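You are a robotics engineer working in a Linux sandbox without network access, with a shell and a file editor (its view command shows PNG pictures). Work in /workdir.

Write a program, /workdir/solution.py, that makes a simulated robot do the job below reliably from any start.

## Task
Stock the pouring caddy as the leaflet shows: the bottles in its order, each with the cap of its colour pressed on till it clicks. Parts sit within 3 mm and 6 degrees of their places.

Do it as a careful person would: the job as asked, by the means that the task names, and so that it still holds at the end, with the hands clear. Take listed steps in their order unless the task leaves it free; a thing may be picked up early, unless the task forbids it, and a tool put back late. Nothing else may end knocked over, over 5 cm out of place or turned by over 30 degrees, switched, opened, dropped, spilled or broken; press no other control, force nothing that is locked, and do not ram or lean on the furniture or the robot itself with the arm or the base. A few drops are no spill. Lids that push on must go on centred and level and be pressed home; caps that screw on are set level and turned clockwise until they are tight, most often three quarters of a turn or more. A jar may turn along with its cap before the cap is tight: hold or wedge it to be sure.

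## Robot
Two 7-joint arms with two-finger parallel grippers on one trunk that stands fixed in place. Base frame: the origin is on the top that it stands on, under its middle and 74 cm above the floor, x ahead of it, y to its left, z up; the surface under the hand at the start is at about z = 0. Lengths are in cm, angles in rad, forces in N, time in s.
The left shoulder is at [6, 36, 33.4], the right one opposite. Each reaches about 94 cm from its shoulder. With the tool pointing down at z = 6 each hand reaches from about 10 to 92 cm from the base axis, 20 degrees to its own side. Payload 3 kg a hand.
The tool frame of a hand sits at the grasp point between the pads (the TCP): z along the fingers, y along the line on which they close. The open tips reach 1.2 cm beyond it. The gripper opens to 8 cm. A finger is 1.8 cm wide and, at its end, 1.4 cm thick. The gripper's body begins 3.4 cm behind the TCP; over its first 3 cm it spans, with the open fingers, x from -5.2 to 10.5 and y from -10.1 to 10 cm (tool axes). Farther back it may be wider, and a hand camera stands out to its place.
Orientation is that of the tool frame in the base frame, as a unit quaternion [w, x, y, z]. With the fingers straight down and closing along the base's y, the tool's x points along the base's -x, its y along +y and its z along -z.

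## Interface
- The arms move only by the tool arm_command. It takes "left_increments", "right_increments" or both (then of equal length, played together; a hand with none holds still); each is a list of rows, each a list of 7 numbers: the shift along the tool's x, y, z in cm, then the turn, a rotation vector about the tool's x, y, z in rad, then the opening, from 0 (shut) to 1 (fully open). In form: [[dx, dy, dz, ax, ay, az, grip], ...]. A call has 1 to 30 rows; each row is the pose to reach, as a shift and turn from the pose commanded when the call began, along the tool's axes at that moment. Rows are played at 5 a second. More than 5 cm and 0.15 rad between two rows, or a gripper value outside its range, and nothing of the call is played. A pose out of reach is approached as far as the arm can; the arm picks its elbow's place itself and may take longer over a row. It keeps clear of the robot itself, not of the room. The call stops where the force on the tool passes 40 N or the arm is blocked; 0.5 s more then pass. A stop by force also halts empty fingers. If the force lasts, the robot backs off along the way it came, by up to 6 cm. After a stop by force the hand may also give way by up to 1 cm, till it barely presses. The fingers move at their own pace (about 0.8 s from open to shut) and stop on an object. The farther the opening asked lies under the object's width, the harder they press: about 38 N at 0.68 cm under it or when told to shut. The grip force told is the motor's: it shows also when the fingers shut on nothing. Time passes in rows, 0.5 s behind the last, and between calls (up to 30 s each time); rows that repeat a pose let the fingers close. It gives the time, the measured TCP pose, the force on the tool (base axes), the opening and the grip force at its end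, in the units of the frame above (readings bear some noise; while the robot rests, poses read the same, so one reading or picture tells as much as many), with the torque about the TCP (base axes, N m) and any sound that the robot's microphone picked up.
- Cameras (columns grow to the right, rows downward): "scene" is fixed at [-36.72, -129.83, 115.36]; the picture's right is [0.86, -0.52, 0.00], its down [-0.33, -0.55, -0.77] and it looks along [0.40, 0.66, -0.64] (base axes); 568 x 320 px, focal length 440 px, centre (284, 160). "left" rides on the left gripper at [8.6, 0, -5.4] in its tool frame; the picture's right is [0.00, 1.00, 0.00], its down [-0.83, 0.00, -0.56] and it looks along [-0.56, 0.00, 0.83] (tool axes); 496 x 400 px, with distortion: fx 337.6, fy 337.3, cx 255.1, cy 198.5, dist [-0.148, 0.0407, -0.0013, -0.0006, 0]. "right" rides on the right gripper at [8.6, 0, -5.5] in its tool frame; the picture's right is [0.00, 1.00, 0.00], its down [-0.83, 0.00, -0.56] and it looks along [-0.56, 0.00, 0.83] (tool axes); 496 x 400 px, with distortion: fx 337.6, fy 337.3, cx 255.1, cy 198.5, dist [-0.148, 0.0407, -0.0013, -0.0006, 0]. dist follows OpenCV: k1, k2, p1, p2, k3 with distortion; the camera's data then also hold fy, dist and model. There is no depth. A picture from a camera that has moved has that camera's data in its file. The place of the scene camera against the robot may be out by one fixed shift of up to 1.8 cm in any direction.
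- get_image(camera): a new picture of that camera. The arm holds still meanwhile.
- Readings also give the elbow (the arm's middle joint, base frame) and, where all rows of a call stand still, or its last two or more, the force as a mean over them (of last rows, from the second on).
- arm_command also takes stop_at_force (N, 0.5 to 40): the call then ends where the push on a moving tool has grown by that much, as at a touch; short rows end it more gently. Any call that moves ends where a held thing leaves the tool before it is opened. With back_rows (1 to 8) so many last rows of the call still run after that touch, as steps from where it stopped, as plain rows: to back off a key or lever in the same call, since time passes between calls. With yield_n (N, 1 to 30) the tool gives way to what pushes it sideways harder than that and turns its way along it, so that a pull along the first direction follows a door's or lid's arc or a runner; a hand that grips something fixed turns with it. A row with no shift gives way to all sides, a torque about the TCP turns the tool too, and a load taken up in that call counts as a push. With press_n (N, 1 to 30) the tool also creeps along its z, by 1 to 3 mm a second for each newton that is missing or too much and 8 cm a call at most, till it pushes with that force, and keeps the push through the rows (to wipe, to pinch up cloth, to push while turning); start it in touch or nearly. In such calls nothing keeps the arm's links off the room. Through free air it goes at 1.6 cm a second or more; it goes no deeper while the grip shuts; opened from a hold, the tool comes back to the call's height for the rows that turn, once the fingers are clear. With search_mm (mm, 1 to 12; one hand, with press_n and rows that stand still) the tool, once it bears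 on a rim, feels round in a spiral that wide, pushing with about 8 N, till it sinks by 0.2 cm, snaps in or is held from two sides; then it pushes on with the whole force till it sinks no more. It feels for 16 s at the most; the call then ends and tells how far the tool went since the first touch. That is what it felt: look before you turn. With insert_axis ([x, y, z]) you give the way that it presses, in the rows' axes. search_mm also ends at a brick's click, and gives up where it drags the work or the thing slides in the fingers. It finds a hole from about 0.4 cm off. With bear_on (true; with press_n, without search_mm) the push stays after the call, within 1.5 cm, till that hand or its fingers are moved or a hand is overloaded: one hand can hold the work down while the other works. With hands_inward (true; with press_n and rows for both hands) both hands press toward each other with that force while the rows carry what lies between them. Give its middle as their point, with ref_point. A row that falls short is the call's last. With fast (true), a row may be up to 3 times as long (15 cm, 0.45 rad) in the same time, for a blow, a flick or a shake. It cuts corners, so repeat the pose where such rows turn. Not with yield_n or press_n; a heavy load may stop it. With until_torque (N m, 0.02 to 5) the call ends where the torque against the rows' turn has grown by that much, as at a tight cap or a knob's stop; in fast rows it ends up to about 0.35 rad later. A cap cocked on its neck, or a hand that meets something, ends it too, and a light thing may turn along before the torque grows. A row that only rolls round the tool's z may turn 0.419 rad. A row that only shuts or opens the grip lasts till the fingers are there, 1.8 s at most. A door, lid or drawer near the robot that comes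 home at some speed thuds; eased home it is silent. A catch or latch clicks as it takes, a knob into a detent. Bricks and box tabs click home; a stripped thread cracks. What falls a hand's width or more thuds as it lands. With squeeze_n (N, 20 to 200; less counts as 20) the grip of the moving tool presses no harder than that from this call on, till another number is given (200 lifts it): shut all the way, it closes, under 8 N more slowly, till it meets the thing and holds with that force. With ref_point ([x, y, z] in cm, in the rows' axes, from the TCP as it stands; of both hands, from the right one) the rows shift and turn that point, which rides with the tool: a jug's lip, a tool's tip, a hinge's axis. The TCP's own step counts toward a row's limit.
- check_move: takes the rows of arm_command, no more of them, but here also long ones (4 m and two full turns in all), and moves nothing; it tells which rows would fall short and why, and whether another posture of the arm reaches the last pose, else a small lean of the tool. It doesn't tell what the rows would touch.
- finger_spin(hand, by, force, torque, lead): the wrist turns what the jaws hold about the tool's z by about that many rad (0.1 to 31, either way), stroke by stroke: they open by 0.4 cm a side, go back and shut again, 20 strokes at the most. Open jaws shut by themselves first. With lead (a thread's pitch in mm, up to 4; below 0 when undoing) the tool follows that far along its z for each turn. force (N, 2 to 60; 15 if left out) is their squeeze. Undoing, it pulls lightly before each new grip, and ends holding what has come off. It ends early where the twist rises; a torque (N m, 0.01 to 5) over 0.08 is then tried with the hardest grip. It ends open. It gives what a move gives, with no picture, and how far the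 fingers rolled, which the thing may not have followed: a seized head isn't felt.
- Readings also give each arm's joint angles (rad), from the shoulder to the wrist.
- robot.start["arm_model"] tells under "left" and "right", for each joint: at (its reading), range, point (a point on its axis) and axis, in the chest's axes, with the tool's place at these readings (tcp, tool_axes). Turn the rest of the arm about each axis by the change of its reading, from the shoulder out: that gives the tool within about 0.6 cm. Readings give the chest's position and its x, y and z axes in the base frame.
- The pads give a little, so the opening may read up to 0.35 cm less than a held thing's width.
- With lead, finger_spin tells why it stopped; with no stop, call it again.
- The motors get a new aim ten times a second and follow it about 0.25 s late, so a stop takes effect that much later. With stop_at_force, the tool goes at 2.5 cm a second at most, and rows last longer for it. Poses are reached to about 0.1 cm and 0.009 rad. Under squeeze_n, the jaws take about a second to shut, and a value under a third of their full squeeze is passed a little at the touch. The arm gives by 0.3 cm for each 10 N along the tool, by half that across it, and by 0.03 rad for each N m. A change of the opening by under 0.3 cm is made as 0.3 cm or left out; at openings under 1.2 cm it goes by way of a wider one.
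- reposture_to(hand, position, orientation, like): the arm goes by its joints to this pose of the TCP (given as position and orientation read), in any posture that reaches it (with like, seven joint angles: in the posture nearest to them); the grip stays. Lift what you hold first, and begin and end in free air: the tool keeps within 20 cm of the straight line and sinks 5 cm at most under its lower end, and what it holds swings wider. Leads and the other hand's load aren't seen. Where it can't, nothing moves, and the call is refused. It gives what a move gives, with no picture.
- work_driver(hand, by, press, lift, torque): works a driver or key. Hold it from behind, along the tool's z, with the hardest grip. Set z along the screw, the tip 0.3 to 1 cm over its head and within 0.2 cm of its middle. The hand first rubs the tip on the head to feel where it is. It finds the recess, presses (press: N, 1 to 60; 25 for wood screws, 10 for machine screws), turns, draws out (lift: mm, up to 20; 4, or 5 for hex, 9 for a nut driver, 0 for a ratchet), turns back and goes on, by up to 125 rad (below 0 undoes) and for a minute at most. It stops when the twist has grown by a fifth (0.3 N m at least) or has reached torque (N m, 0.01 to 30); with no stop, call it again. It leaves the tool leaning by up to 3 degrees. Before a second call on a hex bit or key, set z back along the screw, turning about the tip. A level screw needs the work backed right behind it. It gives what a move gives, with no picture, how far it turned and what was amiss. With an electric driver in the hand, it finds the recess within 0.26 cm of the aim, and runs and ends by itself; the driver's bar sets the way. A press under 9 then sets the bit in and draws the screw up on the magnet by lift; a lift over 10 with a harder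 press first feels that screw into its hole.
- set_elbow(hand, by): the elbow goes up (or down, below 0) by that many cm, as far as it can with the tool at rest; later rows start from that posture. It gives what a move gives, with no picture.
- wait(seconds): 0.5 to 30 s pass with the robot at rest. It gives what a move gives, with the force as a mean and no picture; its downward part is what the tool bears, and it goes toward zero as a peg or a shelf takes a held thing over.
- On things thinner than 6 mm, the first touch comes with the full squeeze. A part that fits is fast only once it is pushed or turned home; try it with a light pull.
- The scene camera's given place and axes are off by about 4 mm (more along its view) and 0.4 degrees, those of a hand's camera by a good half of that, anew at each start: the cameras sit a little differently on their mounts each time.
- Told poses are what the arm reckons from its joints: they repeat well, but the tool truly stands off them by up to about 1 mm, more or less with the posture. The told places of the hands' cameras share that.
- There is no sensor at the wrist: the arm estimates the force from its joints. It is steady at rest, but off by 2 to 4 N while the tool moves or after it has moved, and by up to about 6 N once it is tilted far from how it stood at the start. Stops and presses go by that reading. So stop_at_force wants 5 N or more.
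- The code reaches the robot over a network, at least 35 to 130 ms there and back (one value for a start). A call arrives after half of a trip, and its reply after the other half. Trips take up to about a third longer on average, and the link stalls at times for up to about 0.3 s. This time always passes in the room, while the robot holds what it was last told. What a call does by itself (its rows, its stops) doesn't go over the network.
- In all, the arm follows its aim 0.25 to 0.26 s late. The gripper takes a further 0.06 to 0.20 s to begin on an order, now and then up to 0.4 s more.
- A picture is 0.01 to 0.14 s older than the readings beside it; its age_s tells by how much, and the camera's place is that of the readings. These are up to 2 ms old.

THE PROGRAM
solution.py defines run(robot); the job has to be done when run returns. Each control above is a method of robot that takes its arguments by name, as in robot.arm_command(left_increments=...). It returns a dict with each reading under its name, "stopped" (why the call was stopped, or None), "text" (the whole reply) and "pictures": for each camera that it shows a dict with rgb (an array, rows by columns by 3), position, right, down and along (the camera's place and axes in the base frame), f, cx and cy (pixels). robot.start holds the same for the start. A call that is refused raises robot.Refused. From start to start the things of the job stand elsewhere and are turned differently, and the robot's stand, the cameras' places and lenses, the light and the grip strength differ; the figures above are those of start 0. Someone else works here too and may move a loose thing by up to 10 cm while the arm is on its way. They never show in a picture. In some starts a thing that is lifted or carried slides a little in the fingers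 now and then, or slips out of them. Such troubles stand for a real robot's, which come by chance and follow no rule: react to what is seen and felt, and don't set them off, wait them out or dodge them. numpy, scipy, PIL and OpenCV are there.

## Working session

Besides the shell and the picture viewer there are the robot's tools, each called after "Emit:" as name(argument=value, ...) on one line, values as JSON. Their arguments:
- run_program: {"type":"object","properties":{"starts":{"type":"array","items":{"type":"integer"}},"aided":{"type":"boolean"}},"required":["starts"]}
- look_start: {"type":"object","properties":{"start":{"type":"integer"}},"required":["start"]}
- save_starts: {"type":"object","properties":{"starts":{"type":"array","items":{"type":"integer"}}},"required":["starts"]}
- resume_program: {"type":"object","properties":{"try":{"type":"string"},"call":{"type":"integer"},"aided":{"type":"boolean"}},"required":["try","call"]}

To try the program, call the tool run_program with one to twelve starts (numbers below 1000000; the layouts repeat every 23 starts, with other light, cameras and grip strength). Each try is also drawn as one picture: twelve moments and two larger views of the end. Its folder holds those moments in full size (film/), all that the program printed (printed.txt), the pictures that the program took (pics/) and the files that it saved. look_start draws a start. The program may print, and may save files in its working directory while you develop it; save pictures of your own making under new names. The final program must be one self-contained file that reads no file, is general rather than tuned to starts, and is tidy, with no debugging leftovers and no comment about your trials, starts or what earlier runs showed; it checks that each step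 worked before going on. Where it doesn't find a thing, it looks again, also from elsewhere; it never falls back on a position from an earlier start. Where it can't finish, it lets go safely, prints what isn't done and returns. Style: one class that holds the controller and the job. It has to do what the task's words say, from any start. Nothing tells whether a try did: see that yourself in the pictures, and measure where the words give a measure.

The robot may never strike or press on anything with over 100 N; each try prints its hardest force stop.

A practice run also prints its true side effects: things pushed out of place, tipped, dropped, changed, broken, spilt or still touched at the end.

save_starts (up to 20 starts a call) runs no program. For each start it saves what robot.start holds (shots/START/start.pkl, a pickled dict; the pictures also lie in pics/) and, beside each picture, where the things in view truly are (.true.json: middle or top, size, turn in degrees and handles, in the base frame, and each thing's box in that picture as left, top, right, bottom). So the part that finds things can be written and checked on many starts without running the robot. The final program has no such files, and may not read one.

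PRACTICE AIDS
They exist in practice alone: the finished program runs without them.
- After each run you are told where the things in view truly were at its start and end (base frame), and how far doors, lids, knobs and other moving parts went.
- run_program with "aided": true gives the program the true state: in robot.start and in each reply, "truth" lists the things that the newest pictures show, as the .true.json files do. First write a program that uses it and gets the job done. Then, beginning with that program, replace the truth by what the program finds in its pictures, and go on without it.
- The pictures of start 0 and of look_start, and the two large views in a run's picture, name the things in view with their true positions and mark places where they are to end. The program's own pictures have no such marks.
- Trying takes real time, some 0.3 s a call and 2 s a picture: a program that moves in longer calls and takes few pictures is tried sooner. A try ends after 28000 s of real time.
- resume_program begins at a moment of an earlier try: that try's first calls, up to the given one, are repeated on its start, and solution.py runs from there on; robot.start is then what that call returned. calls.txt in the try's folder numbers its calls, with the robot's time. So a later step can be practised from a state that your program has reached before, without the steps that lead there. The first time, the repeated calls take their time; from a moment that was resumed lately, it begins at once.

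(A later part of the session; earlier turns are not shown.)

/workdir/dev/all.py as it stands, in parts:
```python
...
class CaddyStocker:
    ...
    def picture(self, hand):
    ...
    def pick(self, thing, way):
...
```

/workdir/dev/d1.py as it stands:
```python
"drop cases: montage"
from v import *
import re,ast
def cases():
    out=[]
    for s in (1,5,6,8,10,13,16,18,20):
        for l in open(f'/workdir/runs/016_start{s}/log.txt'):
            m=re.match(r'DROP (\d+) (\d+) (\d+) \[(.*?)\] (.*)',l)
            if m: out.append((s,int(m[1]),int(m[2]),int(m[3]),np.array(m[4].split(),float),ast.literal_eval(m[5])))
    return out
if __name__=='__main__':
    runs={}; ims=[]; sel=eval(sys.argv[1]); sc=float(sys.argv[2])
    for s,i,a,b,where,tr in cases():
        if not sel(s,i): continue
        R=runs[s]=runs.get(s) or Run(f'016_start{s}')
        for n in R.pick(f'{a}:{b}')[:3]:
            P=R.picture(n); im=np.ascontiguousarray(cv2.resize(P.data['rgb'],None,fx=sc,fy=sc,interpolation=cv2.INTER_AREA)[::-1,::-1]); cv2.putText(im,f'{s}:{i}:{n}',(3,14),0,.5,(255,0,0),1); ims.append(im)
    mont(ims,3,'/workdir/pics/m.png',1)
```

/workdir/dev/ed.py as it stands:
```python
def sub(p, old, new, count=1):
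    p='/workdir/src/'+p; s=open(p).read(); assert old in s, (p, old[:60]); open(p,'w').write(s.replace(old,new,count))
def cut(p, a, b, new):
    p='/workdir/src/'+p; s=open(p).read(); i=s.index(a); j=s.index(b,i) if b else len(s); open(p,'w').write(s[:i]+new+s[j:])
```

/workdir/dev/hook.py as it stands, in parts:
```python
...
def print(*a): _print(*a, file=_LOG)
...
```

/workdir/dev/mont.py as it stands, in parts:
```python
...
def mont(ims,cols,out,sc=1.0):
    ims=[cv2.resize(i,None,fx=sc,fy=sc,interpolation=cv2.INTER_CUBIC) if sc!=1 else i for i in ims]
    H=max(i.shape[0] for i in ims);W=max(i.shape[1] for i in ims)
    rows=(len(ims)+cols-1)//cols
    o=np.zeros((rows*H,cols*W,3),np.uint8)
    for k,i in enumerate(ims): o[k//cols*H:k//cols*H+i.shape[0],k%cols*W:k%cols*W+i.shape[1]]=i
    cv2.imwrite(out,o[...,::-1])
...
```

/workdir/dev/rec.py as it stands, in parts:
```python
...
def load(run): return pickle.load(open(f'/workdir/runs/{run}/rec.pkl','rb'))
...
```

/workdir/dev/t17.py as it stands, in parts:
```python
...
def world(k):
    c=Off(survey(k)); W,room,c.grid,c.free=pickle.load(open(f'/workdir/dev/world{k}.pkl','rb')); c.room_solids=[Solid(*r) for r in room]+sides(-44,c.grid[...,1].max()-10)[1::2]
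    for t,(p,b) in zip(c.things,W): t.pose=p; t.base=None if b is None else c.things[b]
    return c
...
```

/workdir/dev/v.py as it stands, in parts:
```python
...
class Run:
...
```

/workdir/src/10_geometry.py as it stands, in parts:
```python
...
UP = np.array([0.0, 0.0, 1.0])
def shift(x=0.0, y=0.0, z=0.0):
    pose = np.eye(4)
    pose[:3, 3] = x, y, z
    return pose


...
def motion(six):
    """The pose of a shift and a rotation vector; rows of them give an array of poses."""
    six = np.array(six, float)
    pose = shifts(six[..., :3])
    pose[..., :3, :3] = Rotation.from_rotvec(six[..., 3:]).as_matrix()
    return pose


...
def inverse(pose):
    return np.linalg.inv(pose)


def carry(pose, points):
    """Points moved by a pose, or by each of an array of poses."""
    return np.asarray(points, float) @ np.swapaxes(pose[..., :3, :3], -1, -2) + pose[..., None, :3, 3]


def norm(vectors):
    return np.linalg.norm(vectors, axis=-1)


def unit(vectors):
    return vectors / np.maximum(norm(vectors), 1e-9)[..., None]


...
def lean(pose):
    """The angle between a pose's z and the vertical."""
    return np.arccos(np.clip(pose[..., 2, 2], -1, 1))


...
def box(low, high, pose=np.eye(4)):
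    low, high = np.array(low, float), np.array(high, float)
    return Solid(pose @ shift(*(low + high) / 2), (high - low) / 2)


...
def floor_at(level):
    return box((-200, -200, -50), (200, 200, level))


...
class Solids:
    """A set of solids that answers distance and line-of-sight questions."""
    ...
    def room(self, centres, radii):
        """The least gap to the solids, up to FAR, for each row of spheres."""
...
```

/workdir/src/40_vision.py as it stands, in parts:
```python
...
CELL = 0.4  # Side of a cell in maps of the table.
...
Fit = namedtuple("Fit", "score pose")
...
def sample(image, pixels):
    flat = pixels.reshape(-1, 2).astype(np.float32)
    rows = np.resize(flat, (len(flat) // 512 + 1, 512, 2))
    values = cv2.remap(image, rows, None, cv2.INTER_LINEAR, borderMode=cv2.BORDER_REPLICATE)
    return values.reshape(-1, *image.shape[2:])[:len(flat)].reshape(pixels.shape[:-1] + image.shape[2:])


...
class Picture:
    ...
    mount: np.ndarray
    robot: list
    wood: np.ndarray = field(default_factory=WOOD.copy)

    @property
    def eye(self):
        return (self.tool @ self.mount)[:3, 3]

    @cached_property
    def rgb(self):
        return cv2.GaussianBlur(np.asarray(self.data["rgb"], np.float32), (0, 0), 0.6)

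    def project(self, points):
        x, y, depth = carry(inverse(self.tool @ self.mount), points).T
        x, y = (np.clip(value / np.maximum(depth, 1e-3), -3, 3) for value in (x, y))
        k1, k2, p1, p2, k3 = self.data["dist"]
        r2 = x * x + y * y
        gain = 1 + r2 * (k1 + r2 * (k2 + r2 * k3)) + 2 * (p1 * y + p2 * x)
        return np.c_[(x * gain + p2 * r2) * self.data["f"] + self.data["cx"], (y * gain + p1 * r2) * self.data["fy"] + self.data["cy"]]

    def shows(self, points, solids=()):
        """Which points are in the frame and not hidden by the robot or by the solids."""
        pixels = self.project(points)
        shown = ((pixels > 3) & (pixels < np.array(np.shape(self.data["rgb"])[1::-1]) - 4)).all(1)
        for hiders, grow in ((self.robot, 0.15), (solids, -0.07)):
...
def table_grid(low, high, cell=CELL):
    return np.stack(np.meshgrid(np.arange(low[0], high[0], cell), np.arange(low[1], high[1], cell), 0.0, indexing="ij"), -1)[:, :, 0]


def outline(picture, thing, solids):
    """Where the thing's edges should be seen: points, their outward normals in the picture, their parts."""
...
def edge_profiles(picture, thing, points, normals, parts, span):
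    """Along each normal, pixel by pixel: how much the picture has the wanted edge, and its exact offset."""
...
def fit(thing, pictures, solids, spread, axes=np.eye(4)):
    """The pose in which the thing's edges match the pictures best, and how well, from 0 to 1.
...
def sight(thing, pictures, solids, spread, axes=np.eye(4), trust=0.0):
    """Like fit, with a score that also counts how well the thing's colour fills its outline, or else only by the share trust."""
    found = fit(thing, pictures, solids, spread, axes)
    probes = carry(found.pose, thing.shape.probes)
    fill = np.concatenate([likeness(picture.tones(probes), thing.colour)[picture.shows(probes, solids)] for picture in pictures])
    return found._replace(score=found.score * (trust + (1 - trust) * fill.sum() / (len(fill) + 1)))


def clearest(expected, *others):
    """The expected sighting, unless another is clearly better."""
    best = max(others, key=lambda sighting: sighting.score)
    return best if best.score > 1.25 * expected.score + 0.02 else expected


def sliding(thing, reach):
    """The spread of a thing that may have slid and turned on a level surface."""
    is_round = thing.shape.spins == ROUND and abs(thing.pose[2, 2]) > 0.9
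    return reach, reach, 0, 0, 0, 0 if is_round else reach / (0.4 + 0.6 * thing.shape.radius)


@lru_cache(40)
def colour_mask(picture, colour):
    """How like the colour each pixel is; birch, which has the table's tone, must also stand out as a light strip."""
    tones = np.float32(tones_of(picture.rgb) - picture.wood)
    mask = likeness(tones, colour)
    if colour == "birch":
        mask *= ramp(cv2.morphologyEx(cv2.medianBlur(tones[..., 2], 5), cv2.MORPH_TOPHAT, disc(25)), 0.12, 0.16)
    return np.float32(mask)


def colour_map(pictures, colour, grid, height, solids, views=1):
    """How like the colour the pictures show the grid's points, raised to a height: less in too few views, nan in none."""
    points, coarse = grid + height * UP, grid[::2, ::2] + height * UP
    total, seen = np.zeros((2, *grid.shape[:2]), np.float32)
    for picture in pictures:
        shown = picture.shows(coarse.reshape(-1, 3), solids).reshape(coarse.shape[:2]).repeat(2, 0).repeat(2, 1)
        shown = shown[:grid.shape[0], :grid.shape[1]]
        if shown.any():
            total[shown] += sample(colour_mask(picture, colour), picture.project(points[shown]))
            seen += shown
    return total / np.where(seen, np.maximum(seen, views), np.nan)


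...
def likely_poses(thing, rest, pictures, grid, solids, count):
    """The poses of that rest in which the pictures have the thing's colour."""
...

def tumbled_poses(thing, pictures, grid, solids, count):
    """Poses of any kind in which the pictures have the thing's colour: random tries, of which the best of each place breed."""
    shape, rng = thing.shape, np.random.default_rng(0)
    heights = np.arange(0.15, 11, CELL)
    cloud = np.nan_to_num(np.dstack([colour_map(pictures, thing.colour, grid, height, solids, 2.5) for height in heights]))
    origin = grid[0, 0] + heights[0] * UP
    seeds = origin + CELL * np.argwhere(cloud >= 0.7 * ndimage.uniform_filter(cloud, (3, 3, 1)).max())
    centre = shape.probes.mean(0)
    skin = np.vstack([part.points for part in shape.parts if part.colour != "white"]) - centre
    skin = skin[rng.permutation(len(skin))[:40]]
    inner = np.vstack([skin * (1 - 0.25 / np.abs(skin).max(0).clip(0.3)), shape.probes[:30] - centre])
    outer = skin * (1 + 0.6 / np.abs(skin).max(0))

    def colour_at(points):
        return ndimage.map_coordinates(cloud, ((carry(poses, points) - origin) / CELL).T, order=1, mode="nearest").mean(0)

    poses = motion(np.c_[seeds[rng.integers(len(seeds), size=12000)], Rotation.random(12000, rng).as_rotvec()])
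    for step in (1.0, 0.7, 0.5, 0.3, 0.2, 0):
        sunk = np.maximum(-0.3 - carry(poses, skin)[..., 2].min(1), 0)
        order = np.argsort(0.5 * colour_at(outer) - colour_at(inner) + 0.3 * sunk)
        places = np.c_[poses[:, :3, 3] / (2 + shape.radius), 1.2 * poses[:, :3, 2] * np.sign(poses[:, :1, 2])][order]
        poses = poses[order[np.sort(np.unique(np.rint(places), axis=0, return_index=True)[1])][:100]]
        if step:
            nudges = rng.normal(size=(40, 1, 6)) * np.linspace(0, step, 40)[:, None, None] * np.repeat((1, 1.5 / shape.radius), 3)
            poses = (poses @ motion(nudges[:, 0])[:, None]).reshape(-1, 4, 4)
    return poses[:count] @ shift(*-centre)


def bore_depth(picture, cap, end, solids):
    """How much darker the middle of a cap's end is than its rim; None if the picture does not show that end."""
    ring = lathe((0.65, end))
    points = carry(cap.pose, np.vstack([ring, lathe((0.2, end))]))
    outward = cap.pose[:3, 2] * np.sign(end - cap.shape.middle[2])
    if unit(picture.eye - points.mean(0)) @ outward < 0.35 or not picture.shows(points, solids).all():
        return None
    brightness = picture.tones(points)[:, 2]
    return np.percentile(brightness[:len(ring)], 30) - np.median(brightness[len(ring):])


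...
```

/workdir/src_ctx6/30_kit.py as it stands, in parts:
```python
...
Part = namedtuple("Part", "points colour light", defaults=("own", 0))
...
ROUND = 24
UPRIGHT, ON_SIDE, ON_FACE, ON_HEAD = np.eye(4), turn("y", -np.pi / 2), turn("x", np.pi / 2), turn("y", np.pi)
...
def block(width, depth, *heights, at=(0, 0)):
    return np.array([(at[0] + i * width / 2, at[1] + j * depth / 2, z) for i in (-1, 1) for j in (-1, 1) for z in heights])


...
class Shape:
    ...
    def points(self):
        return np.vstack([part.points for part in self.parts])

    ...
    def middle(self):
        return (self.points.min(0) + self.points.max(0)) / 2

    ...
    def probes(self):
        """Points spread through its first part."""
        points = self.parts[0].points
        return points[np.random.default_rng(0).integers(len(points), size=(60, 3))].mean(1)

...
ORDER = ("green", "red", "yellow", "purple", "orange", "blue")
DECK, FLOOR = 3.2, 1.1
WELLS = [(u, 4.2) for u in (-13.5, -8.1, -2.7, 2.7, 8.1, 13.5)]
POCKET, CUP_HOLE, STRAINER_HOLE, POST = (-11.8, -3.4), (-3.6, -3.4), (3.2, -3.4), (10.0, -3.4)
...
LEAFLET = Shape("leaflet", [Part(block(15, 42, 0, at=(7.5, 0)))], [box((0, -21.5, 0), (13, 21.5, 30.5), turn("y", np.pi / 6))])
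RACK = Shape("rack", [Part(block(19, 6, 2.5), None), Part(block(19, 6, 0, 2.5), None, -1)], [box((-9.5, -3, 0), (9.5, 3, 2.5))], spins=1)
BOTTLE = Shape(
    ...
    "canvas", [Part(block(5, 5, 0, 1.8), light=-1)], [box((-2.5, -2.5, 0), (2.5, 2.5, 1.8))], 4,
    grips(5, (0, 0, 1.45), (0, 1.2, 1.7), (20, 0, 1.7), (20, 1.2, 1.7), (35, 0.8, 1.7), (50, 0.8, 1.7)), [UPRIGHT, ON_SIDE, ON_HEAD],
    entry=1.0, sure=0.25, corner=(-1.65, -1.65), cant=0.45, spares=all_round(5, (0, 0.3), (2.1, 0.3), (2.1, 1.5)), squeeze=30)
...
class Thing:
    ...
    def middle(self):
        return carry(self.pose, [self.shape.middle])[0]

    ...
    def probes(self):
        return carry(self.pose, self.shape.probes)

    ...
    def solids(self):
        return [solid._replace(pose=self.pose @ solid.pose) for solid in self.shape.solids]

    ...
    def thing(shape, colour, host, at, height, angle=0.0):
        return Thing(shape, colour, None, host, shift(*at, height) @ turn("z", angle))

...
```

```bash
cd /workdir/dev && export OMP_NUM_THREADS=1 OPENBLAS_NUM_THREADS=1 && cat > /tmp/e.py <<'E'
import sys; sys.path.insert(0,'/workdir/dev')
from ed import *
cut('40_vision.py','def tumbled_poses(','def bore_depth(','''def misfit(shape, poses, solids):
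    """For each pose how far a thing of that shape floats over the solids and the table, or is sunk into them."""
    return np.abs(Solids(solids + [floor_at(0)]).room(carry(poses, shape.skin), np.zeros(1)))


def tumbled_poses(thing, pictures, grid, solids, count):
    """Poses of any kind in which the pictures have the thing's colour: random tries, of which the best of each place breed."""
    shape, rng = thing.shape, np.random.default_rng(0)
    heights = np.arange(0.15, 13, CELL)
    cloud = np.nan_to_num(np.dstack([colour_map(pictures, thing.colour, grid, height, solids, 2.5) for height in heights]))
    origin = grid[0, 0] + heights[0] * UP
    seeds = origin + CELL * np.argwhere(cloud >= 0.6 * ndimage.uniform_filter(cloud, (3, 3, 1)).max())
    body = np.vstack([part.points for part in shape.parts if part.colour != "white"])
    centre, half = (body.max(0) + body.min(0)) / 2, np.ptp(body, axis=0) / 2
    rim = body[rng.permutation(len(body))[:40]] - centre
    inner, outer = np.vstack([rim * (1 - 0.25 / half.clip(0.3)), shape.probes[:30] - centre]), rim * (1 + 0.6 / half)

    def colour_at(points):
        return ndimage.map_coordinates(cloud, ((carry(poses, points) - origin) / CELL).T, order=1, mode="nearest").mean(0)

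    poses = motion(np.c_[seeds[rng.integers(len(seeds), size=12000)], Rotation.random(12000, rng).as_rotvec()])
    for step in (1.0, 0.7, 0.5, 0.3, 0.2, 0):
        costs = 0.5 * colour_at(outer) - colour_at(inner)
        poses, costs = poses[np.argsort(costs)[:2000]], np.sort(costs)[:2000]
        poses = poses[np.argsort(costs + 0.1 * misfit(shape, poses @ shift(*-centre), solids))]
        places = np.c_[poses[:, :3, 3] / (2 + shape.radius), 1.2 * poses[:, :3, 2] * np.sign(poses[:, :1, 2])]
        poses = poses[np.sort(np.unique(np.rint(places), axis=0, return_index=True)[1])[:100]]
        if step:
            nudges = rng.normal(size=(40, 6)) * np.linspace(0, step, 40)[:, None] * np.repeat((1, 1.5 / shape.radius), 3)
            poses = (poses @ motion(nudges)[:, None]).reshape(-1, 4, 4)
    return [pose @ flip @ shift(*-centre) for pose in poses[:count] for flip in (UPRIGHT, ON_HEAD)]


def laid_down(thing, level):
    """The thing, turned into its nearest rest on a surface at that level."""
    ups = carry(thing.pose, (thing.shape.lies[:, None] @ thing.shape.turns)[..., 2, :3].reshape(-1, 3)) - thing.pose[:3, 3]
    up = ups[np.argmax(ups[:, 2])]
    pose = shift(*thing.middle) @ motion(np.r_[0, 0, 0, unit(np.cross(up, UP)) * np.arccos(min(up[2], 1))]) @ shift(*-thing.middle) @ thing.pose
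    return replace(thing, pose=shift(z=level - carry(pose, thing.shape.points)[:, 2].min()) @ pose)


def sight_fallen(thing, pictures, grid, solids):
    """The best sightings of a thing that has fallen: one at rest on a level surface, and one in any pose."""
    def refine(poses, is_level, reach):
        guesses = [replace(thing, pose=pose) for pose in poses]
        found = [sight(guess, pictures, solids, *((sliding(guess, reach),) if is_level else tumbling(guess, reach))) for guess in guesses]
        weights = 1 / (1 + (misfit(thing.shape, np.array([pose for _, pose in found]), solids) / 0.8) ** 2)
        return sorted((Fit(score * weight, pose) for (score, pose), weight in zip(found, weights)), key=lambda sighting: -sighting.score)

    askew = refine(tumbled_poses(thing, pictures, grid, solids, 14), False, 0.4)
    level = [laid_down(replace(thing, pose=pose), level).pose for _, pose in askew[:12] for level in SURFACES]
    level += [pose for rest in thing.shape.rests for pose in likely_poses(thing, rest, pictures, grid, solids, 2)]
    level = [pose for pose in level if misfit(thing.shape, pose[None], solids) < 0.5] or level[:1]
    level = refine(level, True, 0.6)
    for reach in (0.4, 0.15):
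        askew = sorted(askew[:3] + refine([pose for _, pose in askew[:5] + level[:2]], False, reach), key=lambda sighting: -sighting.score)
    return max(level[:1] + refine([pose for _, pose in level[:3]], True, 0.4), key=lambda sighting: sighting.score), askew[0]


''')
sub('40_vision.py','''def colour_mask''','''def colour_mask''')
sub('40_vision.py','''@lru_cache(40)
''','''def tumbling(thing, reach):
    """The spread of a thing that may have moved in any way, and its axes."""
    roll = 0 if thing.shape.spins == ROUND else reach / (0.4 + 0.6 * norm(thing.shape.points[:, :2]).max())
    swing = reach / (0.4 + 0.6 * thing.shape.radius)
    return (reach, reach, reach * (0.6 + 0.25 * thing.shape.radius), swing, swing, roll), thing.pose @ shift(*thing.shape.middle)


@lru_cache(40)
''')
sub('30_kit.py','''    @cached_property
    def turns(self):''','''    @cached_property
    def skin(self):
        """Its outermost points and some between them."""
        rng = np.random.default_rng(0)
        pairs, shares = self.points[rng.integers(len(self.points), size=(2, 120))], rng.uniform(size=(120, 1))
        return np.vstack([self.points[::1 + len(self.points) // 80], shares * pairs[0] + (1 - shares) * pairs[1]])

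    @cached_property
    def turns(self):''')
sub('40_vision.py','(thing.shape.lies[:, None] @','(np.array(thing.shape.lies)[:, None] @')
sub('30_kit.py','DECK, FLOOR = 3.2, 1.1\n','DECK, FLOOR, RACK_TOP = 3.2, 1.1, 2.5\nSURFACES = (0, RACK_TOP, DECK)\n')
sub('30_kit.py','[Part(block(19, 6, 2.5), None), Part(block(19, 6, 0, 2.5), None, -1)], [box((-9.5, -3, 0), (9.5, 3, 2.5))], spins=1)','[Part(block(19, 6, RACK_TOP), None), Part(block(19, 6, 0, RACK_TOP), None, -1)],\n             [box((-9.5, -3, 0), (9.5, 3, RACK_TOP))], spins=1)')
E
python3 /tmp/e.py; cat > t40.py <<'E'
from d1 import *
import time
runs={}; ims=[]; found={}
sel=eval(sys.argv[1]) if len(sys.argv)>1 else lambda s,i:True
for s,i,a,b,where,tr in cases():
    if not sel(s,i): continue
    R=runs[s]=runs.get(s) or Run(f'016_start{s}'); ns=R.pick(f'{a}:{b}')[:3]; pics=[R.picture(n) for n in ns]; c=R.world(ns[0]); t=c.stock[i]
    for (s2,j),p in found.items():
        if s2==s: c.stock[j].pose=p
    sol=c.solids(t); t0=time.time(); grid=table_grid(where[:2]-24,where[:2]+24)
    lv,sk=sight_fallen(t,pics,grid,sol); b=clearest(lv,sk); t.pose=b.pose
    if b.score>t.shape.sure: found[s,i]=b.pose
    e=tr and t.middle-tr['centre']
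    print(s,i,t.shape.name,f'{"L" if b is lv else "A"} {lv.score:.2f} {sk.score:.2f}',t.middle.round(1),f'tilt {np.degrees(lean(t.pose)):.0f}|',*((e.round(1),tr['tilt']) if tr and norm(e)<8 else ()),f'{time.time()-t0:.0f}s',flush=True)
    Pn=max(pics,key=lambda P:P.shows(t.probes,sol).mean()); u=Pn.project([t.middle])[0]; W=80; sc=W/max(45,t.shape.radius*12); M=np.array([[-sc,0,W+sc*u[0]],[0,-sc,W+sc*u[1]]])
    im=cv2.warpAffine(Pn.data['rgb'],M,(2*W,2*W),flags=cv2.INTER_CUBIC)
    for q in Pn.project(outline(Pn,t,sol)[0])[::2]: cv2.circle(im,tuple(np.int32(M@[*q,1])),1,(0,255,0),-1)
    cv2.putText(im,f'{s}:{i} {b.score:.2f}',(3,14),0,.5,(255,0,0),1); ims.append(im)
mont(ims,8,sys.argv[2] if len(sys.argv)>2 else '/workdir/pics/m.png',1)
pickle.dump(found,open(f'/tmp/found{len(sys.argv[1])}.pkl','wb'))
E
cat > t40.sh <<'E'
(python3 t40.py "lambda s,i:s<=8 or s==13" /workdir/pics/m1.png > /tmp/o1 2>&1 & python3 t40.py "lambda s,i:s>8 and s!=13 " /workdir/pics/m2.png > /tmp/o2 2>&1; wait); cat /tmp/o1 /tmp/o2
python3 -c "
import cv2,numpy as np; cv2.imwrite('/workdir/pics/m.png',np.vstack([cv2.imread(f'/workdir/pics/m{i}.png') for i in(1,2)]))"
E
bash t40.sh
```

```text
1 0 bottle L 0.38 0.38 [ 31.2 -38.3   1.8] tilt 90| [-0.   0.1 -0. ] 90 4s
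1 10 cap L 0.38 0.39 [13.2 -6.8  0.8] tilt 90| 4s
1 19 stirrer L 0.62 0.67 [44.   3.3  0.2] tilt 90| 4s
1 18 stirrer L 0.53 0.53 [ 20.4 -24.7   0.2] tilt 90| [ 0.   0.1 -0. ] 90 3s
1 17 measuring cup L 0.32 0.33 [44.5 29.4  2.4] tilt 0| 5s
1 14 divider A 0.03 0.41 [30.3 15.8  6.8] tilt 159| 5s
1 13 divider L 0.62 0.63 [29.6 26.3  0.2] tilt 90| 3s
1 12 split cup L 0.57 0.60 [ 44.5 -19.4   2.5] tilt 0| 4s
5 3 bottle L 0.55 0.56 [8.3 5.8 1.8] tilt 90| [-0. -0. -0.] 90 5s
6 3 bottle L 0.46 0.47 [37.5  2.   5. ] tilt 90| [-0.  -0.   0.1] 90 6s
6 6 cap L 0.53 0.53 [34.  -9.6  0.8] tilt 90| 4s
6 18 stirrer A 0.63 0.83 [39.3 16.3  3.2] tilt 94| [0.1 0.1 0. ] 94 5s
6 17 measuring cup L 0.48 0.48 [15.5 14.1  1.9] tilt 90| [-0.1  0.1  0. ] 90 4s
6 15 canvas L 0.13 0.15 [27.  25.   4.1] tilt 180| [0.4 5.1 0.1] 180 5s
6 14 divider L 0.64 0.67 [44.4 30.8  0.2] tilt 90| 4s
6 13 divider A 0.05 0.54 [19.5  2.3  3.2] tilt 1| [ 0.  -0.1 -0.1] 1 3s
6 12 split cup L 0.56 0.56 [ 41.9 -10.3   2.5] tilt 0| [-0.   0.1  0. ] 0 4s
8 1 bottle L 0.36 0.37 [34.2 -1.9  1.8] tilt 90| [-0.1  0.  -0. ] 90 4s
8 9 cap L 0.48 0.53 [17.6 12.8  4. ] tilt 90| 6s
8 19 stirrer L 0.54 0.65 [ 35.8 -28.    0.2] tilt 90| [-0. -0. -0.] 90 3s
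8 16 strainer L 0.42 0.44 [33.7  1.7  1.8] tilt 74| [-0.  0.  0.] 75 5s
13 10 cap L 0.47 0.49 [25.3 46.   0.8] tilt 90| 4s
13 13 divider A 0.28 0.72 [40.3  9.7  2. ] tilt 124| [-0.   0.   0.1] 123 4s
10 5 bottle L 0.07 0.08 [34.2 -0.2  5. ] tilt 90| [-0.   0.4 -3. ] 0 6s
10 8 cap L 0.59 0.58 [16.  16.4  0.9] tilt 90| 3s
10 19 stirrer L 0.59 0.60 [46.4 -5.8  0.2] tilt 90| 3s
10 18 stirrer L 0.66 0.63 [38.2 16.1  0.2] tilt 90| [ 0.2  0.1 -0. ] 90 5s
10 17 measuring cup L 0.31 0.32 [33.  25.9  5.1] tilt 90| [0.1 0.1 0.3] 50 6s
10 16 strainer L 0.41 0.41 [14.4 -6.1  2.7] tilt 180| [ 0.  -0.1 -0. ] 180 4s
10 15 canvas L 0.51 0.53 [34.4 34.6  0.9] tilt 180| [0.  0.1 0. ] 0 4s
10 14 divider A 0.08 0.52 [ 63.6 -16.4   1.9] tilt 89| [ 0.  -0.  -0.3] 90 3s
10 13 divider L 0.68 0.67 [ 27.2 -25.3   0.2] tilt 90| [ 0.  0. -0.] 90 3s
10 12 split cup A 0.17 0.50 [39.6 34.7  4.9] tilt 76| [ 0.   0.  -0.1] 76 6s
16 17 measuring cup L 0.56 0.61 [ 32.5 -27.5   1.9] tilt 90| [-0.  -0.1  0. ] 90 4s
16 16 strainer L 0.42 0.43 [31.5 31.4  1.8] tilt 74| [-0.1 -0.1  0. ] 74 4s
16 14 divider L 0.50 0.55 [42.6 12.2  0.2] tilt 90| [ 0.  -0.1 -0. ] 90 5s
16 12 split cup A 0.06 0.25 [52.4 -4.1  8.5] tilt 137| 4s
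18 1 bottle L 0.08 0.09 [31.9 -4.4  5. ] tilt 90| [ 0.2  0.1 -3. ] 0 6s
18 10 cap L 0.41 0.42 [23.8  3.3  4.1] tilt 90| 6s
18 19 stirrer L 0.39 0.43 [39.6 15.   0.2] tilt 90| 4s
18 18 stirrer A 0.40 0.67 [ 27.1 -15.4   2.2] tilt 109| 4s
18 17 measuring cup L 0.33 0.36 [34.   3.6  5.1] tilt 90| [-0.1  0.1  0.4] 54 5s
18 12 split cup L 0.41 0.48 [44.9 17.6  5. ] tilt 180| [-0.1  0.1 -0.1] 90 4s
20 13 divider L 0.71 0.75 [36.6 13.6  3.4] tilt 90| 4s
```

View /workdir/pics/m.png

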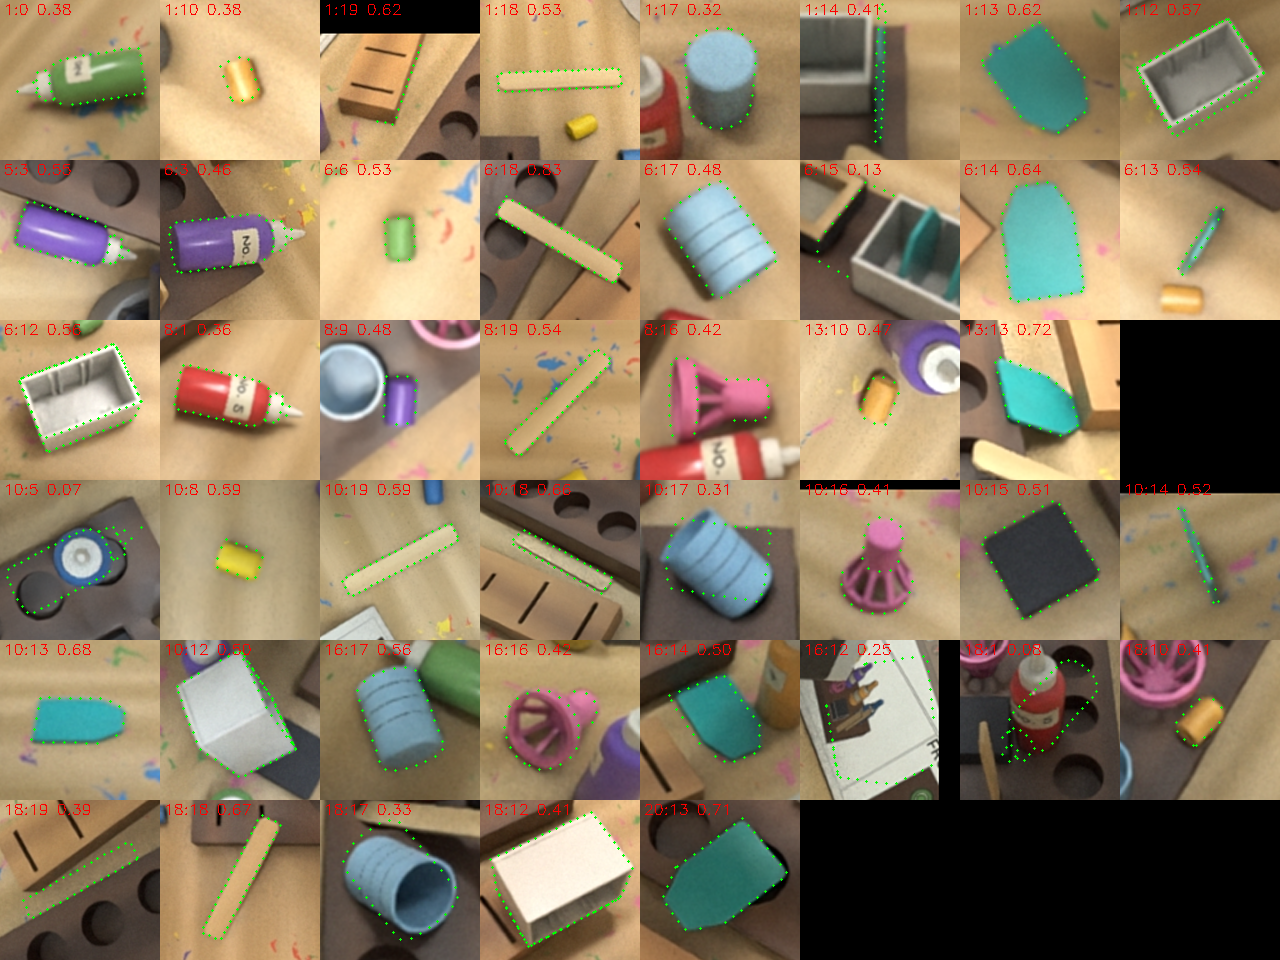

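```bash
cd /workdir/dev && export OMP_NUM_THREADS=1 OPENBLAS_NUM_THREADS=1 && cat > /tmp/e.py <<'E'
import sys; sys.path.insert(0,'/workdir/dev')
from ed import *
cut('40_vision.py','def misfit(','def tumbled_poses(','''def misfit(shape, poses, solids):
    """For each pose how far a thing of that shape floats or is sunk; the solids have holes, so sinking into them counts less."""
    points = carry(poses, shape.skin)
    over_table, over_solids = points[..., 2].min(1), Solids(solids).room(points, np.zeros(1))
    return np.max([np.minimum(over_table, over_solids), -over_table, -0.3 * over_solids], axis=0)


''')
sub('40_vision.py','def tumbled_poses(thing, pictures, grid, solids, count):','def tumbled_poses(thing, pictures, grid, solids, alike):')
sub('40_vision.py','height, solids, 2.5) for','height, solids, 2.5, alike) for')
sub('40_vision.py','poses[:count] for flip','poses[:14] for flip')
sub('40_vision.py','''def colour_map(pictures, colour, grid, height, solids, views=1):
    """How like the colour the pictures show the grid's points, raised to a height: less in too few views, nan in none."""
    points, coarse = grid + height * UP, grid[::2, ::2] + height * UP
    total, seen = np.zeros((2, *grid.shape[:2]), np.float32)
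    for picture in pictures:
        shown = picture.shows(coarse.reshape(-1, 3), solids).reshape(coarse.shape[:2]).repeat(2, 0).repeat(2, 1)
        shown = shown[:grid.shape[0], :grid.shape[1]]
''','''def colour_map(pictures, colour, grid, height, solids, views=1, alike=()):
    """How like the colour the pictures show the grid's points, raised to a height: less in too few views, nan in none.

    alike are solids of the same colour; a view does not count for points in front of them.
    """
    points = grid + height * UP
    coarse = points[::2, ::2].reshape(-1, 3)
    total, seen = np.zeros((2, *grid.shape[:2]), np.float32)
    for picture in pictures:
        shown = picture.shows(coarse, solids)
        shown[shown] = picture.shows(2 * coarse[shown] - picture.eye, alike) if alike else True
        shown = shown.reshape(points[::2, ::2].shape[:2]).repeat(2, 0).repeat(2, 1)[:grid.shape[0], :grid.shape[1]]
''')
cut('40_vision.py','def sight_fallen(','def bore_depth(','''def sight_fallen(thing, pictures, grid, solids, alike):
    """The best sightings of a thing that has fallen: one at rest on a level surface, and one in any pose."""
    def judge(pose, is_level, reach):
        guess = replace(thing, pose=pose)
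        score, pose = fit(guess, pictures, solids, *((sliding(guess, reach),) if is_level else tumbling(guess, reach)))
        probes = carry(pose, thing.shape.probes)
        shown = np.array([picture.shows(probes, solids) for picture in pictures])
        fill = np.sum(shown * [sample(colour_mask(picture, thing.colour), picture.project(probes)) for picture in pictures])
        return Fit(score * fill / max(shown.sum(), 1.8 * len(probes)) * shown.mean(1).max()
                   / (1 + (misfit(thing.shape, pose[None], solids)[0] / 0.8) ** 2), pose)

    def ranked(poses, *manner):
        return sorted((judge(pose, *manner) for pose in poses), key=lambda sighting: -sighting.score)

    askew = ranked(tumbled_poses(thing, pictures, grid, solids, alike), False, 0.4)
    level = [laid_down(replace(thing, pose=pose), level) for _, pose in askew[:12] for level in SURFACES]
    level += [pose for rest in thing.shape.rests for level in (0, DECK) for pose in likely_poses(thing, shift(z=level) @ rest, pictures, grid, solids, 2)]
    level = ranked([pose for pose in level if misfit(thing.shape, pose[None], solids) < 0.3] or level[:1], True, 0.6)
    for reach in (0.5, 0.3, 0.15):
        askew = ranked([pose for _, pose in askew[:5] + level[:2]], False, reach)
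        level = ranked([pose for _, pose in level[:3]], True, reach)
    return level[0], askew[0]


''')
sub('40_vision.py','''    """The thing, turned into its nearest rest on a surface at that level."""''','''    """The pose of the thing's nearest rest on a surface at that level."""''')
sub('40_vision.py','return replace(thing, pose=shift(z=level - carry(pose, thing.shape.points)[:, 2].min()) @ pose)','return shift(z=level - carry(pose, thing.shape.points)[:, 2].min()) @ pose')
sub('30_kit.py','(50, 0.8, 1.7)), [UPRIGHT, ON_SIDE, ON_HEAD],','(50, 0.8, 1.7)), [UPRIGHT, ON_SIDE],')
E
python3 /tmp/e.py; sed -i 's/sight_fallen(t,pics,grid,sol)/sight_fallen(t,pics,grid,sol,[x for o in c.things if o is not t and o.pose is not None and o.colour==t.colour for x in o.solids])/' t40.py; bash t40.sh
```

```text
1 0 bottle L 0.38 0.38 [ 31.2 -38.3   1.8] tilt 90| [-0.   0.1  0. ] 90 5s
1 10 cap L 0.39 0.40 [13.2 -6.8  0.8] tilt 90| 4s
1 19 stirrer L 0.30 0.36 [44.6  8.4  2.7] tilt 90| 5s
1 18 stirrer L 0.28 0.30 [ 20.4 -24.7   0.2] tilt 90| [ 0.   0.1 -0. ] 90 3s
1 17 measuring cup L 0.32 0.33 [44.5 29.4  2.4] tilt 0| 4s
1 14 divider A 0.05 0.59 [30.3 15.8  6.2] tilt 1| 5s
1 13 divider L 0.62 0.62 [29.6 26.3  0.2] tilt 90| 3s
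1 12 split cup L 0.57 0.60 [ 44.5 -19.4   2.5] tilt 0| 4s
5 3 bottle L 0.55 0.56 [8.3 5.8 1.8] tilt 90| [-0. -0. -0.] 90 4s
6 3 bottle L 0.48 0.49 [37.5  2.   5. ] tilt 90| [-0.  -0.   0.1] 90 6s
6 6 cap L 0.53 0.53 [34.  -9.6  0.8] tilt 90| 3s
6 18 stirrer A 0.54 0.75 [39.3 16.3  3.2] tilt 86| [0.1 0.1 0. ] 94 4s
6 17 measuring cup L 0.48 0.49 [15.5 14.1  1.9] tilt 90| [-0.1  0.1  0. ] 90 4s
6 15 canvas L 0.05 0.08 [27.  25.   4.1] tilt 0| [0.4 5.1 0.1] 180 5s
6 14 divider L 0.64 0.67 [44.4 30.8  0.2] tilt 90| 4s
6 13 divider A 0.05 0.54 [19.5  2.3  3.2] tilt 1| [ 0.  -0.1 -0.1] 1 4s
6 12 split cup L 0.56 0.57 [ 41.9 -10.3   2.5] tilt 0| [-0.   0.1  0. ] 0 4s
8 1 bottle L 0.36 0.36 [34.2 -1.9  1.8] tilt 90| [-0.1  0.  -0. ] 90 5s
8 9 cap L 0.50 0.54 [17.6 12.8  4.1] tilt 90| 6s
8 19 stirrer A 0.32 0.45 [ 35.8 -28.    0.3] tilt 91| [-0.   0.   0.1] 90 3s
8 16 strainer L 0.44 0.45 [33.7  1.7  1.8] tilt 74| [-0.  0.  0.] 75 5s
13 10 cap L 0.47 0.50 [25.3 46.   0.8] tilt 90| 4s
13 13 divider A 0.26 0.72 [40.3  9.7  2. ] tilt 124| [-0.   0.   0.1] 123 4s
10 5 bottle L 0.25 0.25 [34.2 -0.5  8.1] tilt 0| [-0.   0.1  0.1] 0 6s
10 8 cap L 0.58 0.59 [16.  16.4  0.8] tilt 90| 4s
10 19 stirrer L 0.34 0.37 [46.4 -5.8  0.2] tilt 90| 4s
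10 18 stirrer L 0.42 0.40 [38.2 16.1  0.2] tilt 90| [ 0.2  0.1 -0. ] 90 5s
10 17 measuring cup A 0.33 0.63 [32.8 25.9  4.9] tilt 50| [-0.1  0.1  0.1] 50 6s
10 16 strainer L 0.40 0.41 [14.4 -6.1  2.7] tilt 180| [ 0.  -0.1 -0. ] 180 3s
10 15 canvas L 0.50 0.51 [34.4 34.6  0.9] tilt 0| [0.  0.1 0. ] 0 4s
10 14 divider A 0.08 0.52 [ 63.6 -16.4   1.9] tilt 89| [ 0.  -0.  -0.3] 90 3s
10 13 divider L 0.67 0.66 [ 27.2 -25.2   0.2] tilt 90| [ 0.   0.1 -0. ] 90 3s
10 12 split cup A 0.20 0.54 [39.6 34.7  4.9] tilt 107| [ 0.   0.  -0.1] 76 7s
16 17 measuring cup L 0.56 0.61 [ 32.5 -27.5   1.9] tilt 90| [-0.  -0.1  0. ] 90 4s
16 16 strainer L 0.42 0.43 [31.5 31.4  1.8] tilt 74| [-0.1 -0.1  0. ] 74 4s
16 14 divider L 0.49 0.54 [42.6 12.2  0.2] tilt 90| [ 0.  -0.1 -0. ] 90 5s
16 12 split cup L 0.53 0.61 [33.8 -7.6  5.7] tilt 90| [-0.1  0.   0.1] 0 5s
18 1 bottle L 0.29 0.31 [31.7 -4.5  8.1] tilt 0| [ 0.  -0.   0.1] 0 7s
18 10 cap L 0.41 0.42 [23.8  3.3  4.1] tilt 90| 6s
18 19 stirrer L 0.43 0.52 [31.3 -0.2  3.4] tilt 90| 5s
18 18 stirrer A 0.32 0.51 [ 27.1 -15.4   2.2] tilt 109| 4s
18 17 measuring cup A 0.33 0.52 [34.1  3.6  4.9] tilt 53| [-0.   0.1  0.2] 54 6s
18 12 split cup L 0.51 0.58 [44.9 17.6  5. ] tilt 0| [-0.1  0.1 -0.1] 90 5s
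20 13 divider L 0.71 0.75 [36.6 13.6  3.4] tilt 90| 4s
```

```bash
cd /workdir/dev && export OMP_NUM_THREADS=1 OPENBLAS_NUM_THREADS=1 && cat > t41.py <<'E'
from d1 import *
runs={}; found={**pickle.load(open('/tmp/found24.pkl','rb'))}
for s,i,a,b,where,tr in cases():
    if i<18: continue
    R=runs[s]=runs.get(s) or Run(f'016_start{s}'); ns=R.pick(f'{a}:{b}')[:3]; pics=[R.picture(n) for n in ns]; c=R.world(ns[0]); t=c.stock[i]
    sol=c.solids(t); grid=table_grid(where[:2]-24,where[:2]+24); out=[]
    for k,p in enumerate(tumbled_poses(t,pics,grid,sol,[])[::2]):
        for r in(.4,.4,.15): g=replace(t,pose=p); sc,p=fit(g,pics,sol,*tumbling(g,r))
        g=replace(t,pose=p); shown=np.array([P.shows(g.probes,sol) for P in pics]); fill=np.sum(shown*[sample(colour_mask(P,'birch'),P.project(g.probes)) for P in pics])/max(shown.sum(),108)
        sec=[[] for _ in range(4)]
        for P in pics:
            pts,nm,pa=outline(P,g,sol)
            if len(pts)<5: continue
            w=edge_profiles(P,g,pts,nm,pa,5)[0][:,4:7].max(1); L=carry(inverse(p),pts)
            for x,l in zip(w,L): sec[(l[0]>0)*2+(l[2]>5.75)].append(x)
        out.append((sc,f'  #{k} fit {sc:.2f} fill {fill:.2f} shown {shown.mean(1).max():.2f} mis {misfit(t.shape,p[None],sol)[0]:.1f} {g.middle.round(1)} {np.array([np.mean(x or [0]) for x in sec])}',g.middle))
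    print(s,i); seen=[]
    for sc,l,m in sorted(out,key=lambda o:-o[0]):
        if all(norm(m-x)>2.5 for x in seen) and len(seen)<3: print(l); seen.append(m)
E
ls /tmp/found*; sed -i 's/found24/found'$(ls /tmp/found*|head -1|tr -dc 0-9)'/' t41.py; python3 t41.py
```

```text
/tmp/found24.pkl
/tmp/found25.pkl
1 19
  #2 fit 0.62 fill 0.50 shown 1.00 mis 0.5 [35.3 19.3  3.6] [0.4  0.28 0.61 0.52]
  #6 fit 0.51 fill 0.65 shown 1.00 mis 0.1 [34.4 15.6  4.2] [0.35 0.8  0.47 0.71]
  #9 fit 0.49 fill 0.30 shown 0.85 mis 0.2 [43.5  8.1  2.6] [0.41 0.67 0.27 0.7 ]
1 18
  #1 fit 0.54 fill 0.40 shown 1.00 mis 1.7 [ 19.3 -25.4  -0.8] [0.57 0.54 0.68 0.51]
  #8 fit 0.35 fill 0.39 shown 1.00 mis 0.4 [ 20.9 -23.7   2.4] [0.48 0.33 0.48 0.28]
  #11 fit 0.30 fill 0.12 shown 1.00 mis 0.1 [ 23.9 -21.2   5.2] [0.46 0.41 0.32 0.38]
6 18
  #4 fit 0.85 fill 0.86 shown 1.00 mis 0.0 [39.3 16.3  3.2] [0.94 0.89 0.96 0.89]
  #2 fit 0.39 fill 0.33 shown 1.00 mis 0.3 [39.4 17.2  8.8] [0.24 0.1  0.24 0.39]
  #12 fit 0.36 fill 0.85 shown 0.68 mis 1.2 [37.9 14.2  2.5] [0.36 0.62 0.27 0.  ]
8 19
  #0 fit 0.56 fill 0.65 shown 1.00 mis 0.7 [ 35.8 -28.    0.1] [0.73 0.78 0.62 0.69]
  #6 fit 0.43 fill 0.05 shown 1.00 mis 0.2 [ 38.3 -28.4   1.1] [0.82 0.47 0.4  0.23]
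  #5 fit 0.33 fill 0.16 shown 1.00 mis 0.2 [ 33.8 -24.3   1.8] [0.3  0.18 0.84 0.32]
10 19
  #0 fit 0.51 fill 0.63 shown 1.00 mis 0.4 [46.3 -6.3  1.3] [0.28 0.28 0.62 0.72]
  #1 fit 0.40 fill 0.43 shown 1.00 mis 0.5 [42.2 -5.6  0.1] [0.79 0.25 0.64 0.26]
  #4 fit 0.36 fill 0.47 shown 1.00 mis 0.2 [51.6 -6.5  1.2] [0.27 0.24 0.65 0.16]
10 18
  #12 fit 0.66 fill 0.00 shown 0.73 mis 0.9 [36.9 11.3  0.1] [0.87 0.73 0.82 0.93]
  #7 fit 0.55 fill 0.23 shown 1.00 mis 0.3 [38.1 22.2  1.9] [0.7  0.61 0.69 0.74]
  #11 fit 0.49 fill 0.13 shown 1.00 mis 0.0 [39.5 18.9  4.9] [0.75 0.64 0.56 0.44]
18 19
  #7 fit 0.84 fill 0.84 shown 0.82 mis 0.5 [32.1 -0.7  4.4] [0.93 0.77 0.93 0.9 ]
  #11 fit 0.69 fill 0.74 shown 0.72 mis 0.5 [34.1 -2.1  3.1] [0.77 0.28 0.79 0.5 ]
  #6 fit 0.44 fill 0.41 shown 1.00 mis 0.1 [32.  -1.6  6.8] [0.17 0.28 0.23 0.14]
18 18
  #8 fit 0.71 fill 0.68 shown 0.57 mis 0.5 [33.1 -1.4  3.8] [0.8  0.67 0.76 0.71]
  #4 fit 0.71 fill 0.70 shown 1.00 mis 0.1 [ 27.1 -15.4   2.2] [0.91 0.76 0.83 0.64]
  #9 fit 0.46 fill 0.29 shown 1.00 mis 0.4 [ 27.1 -13.3   4. ] [0.24 0.3  0.63 0.35]
```

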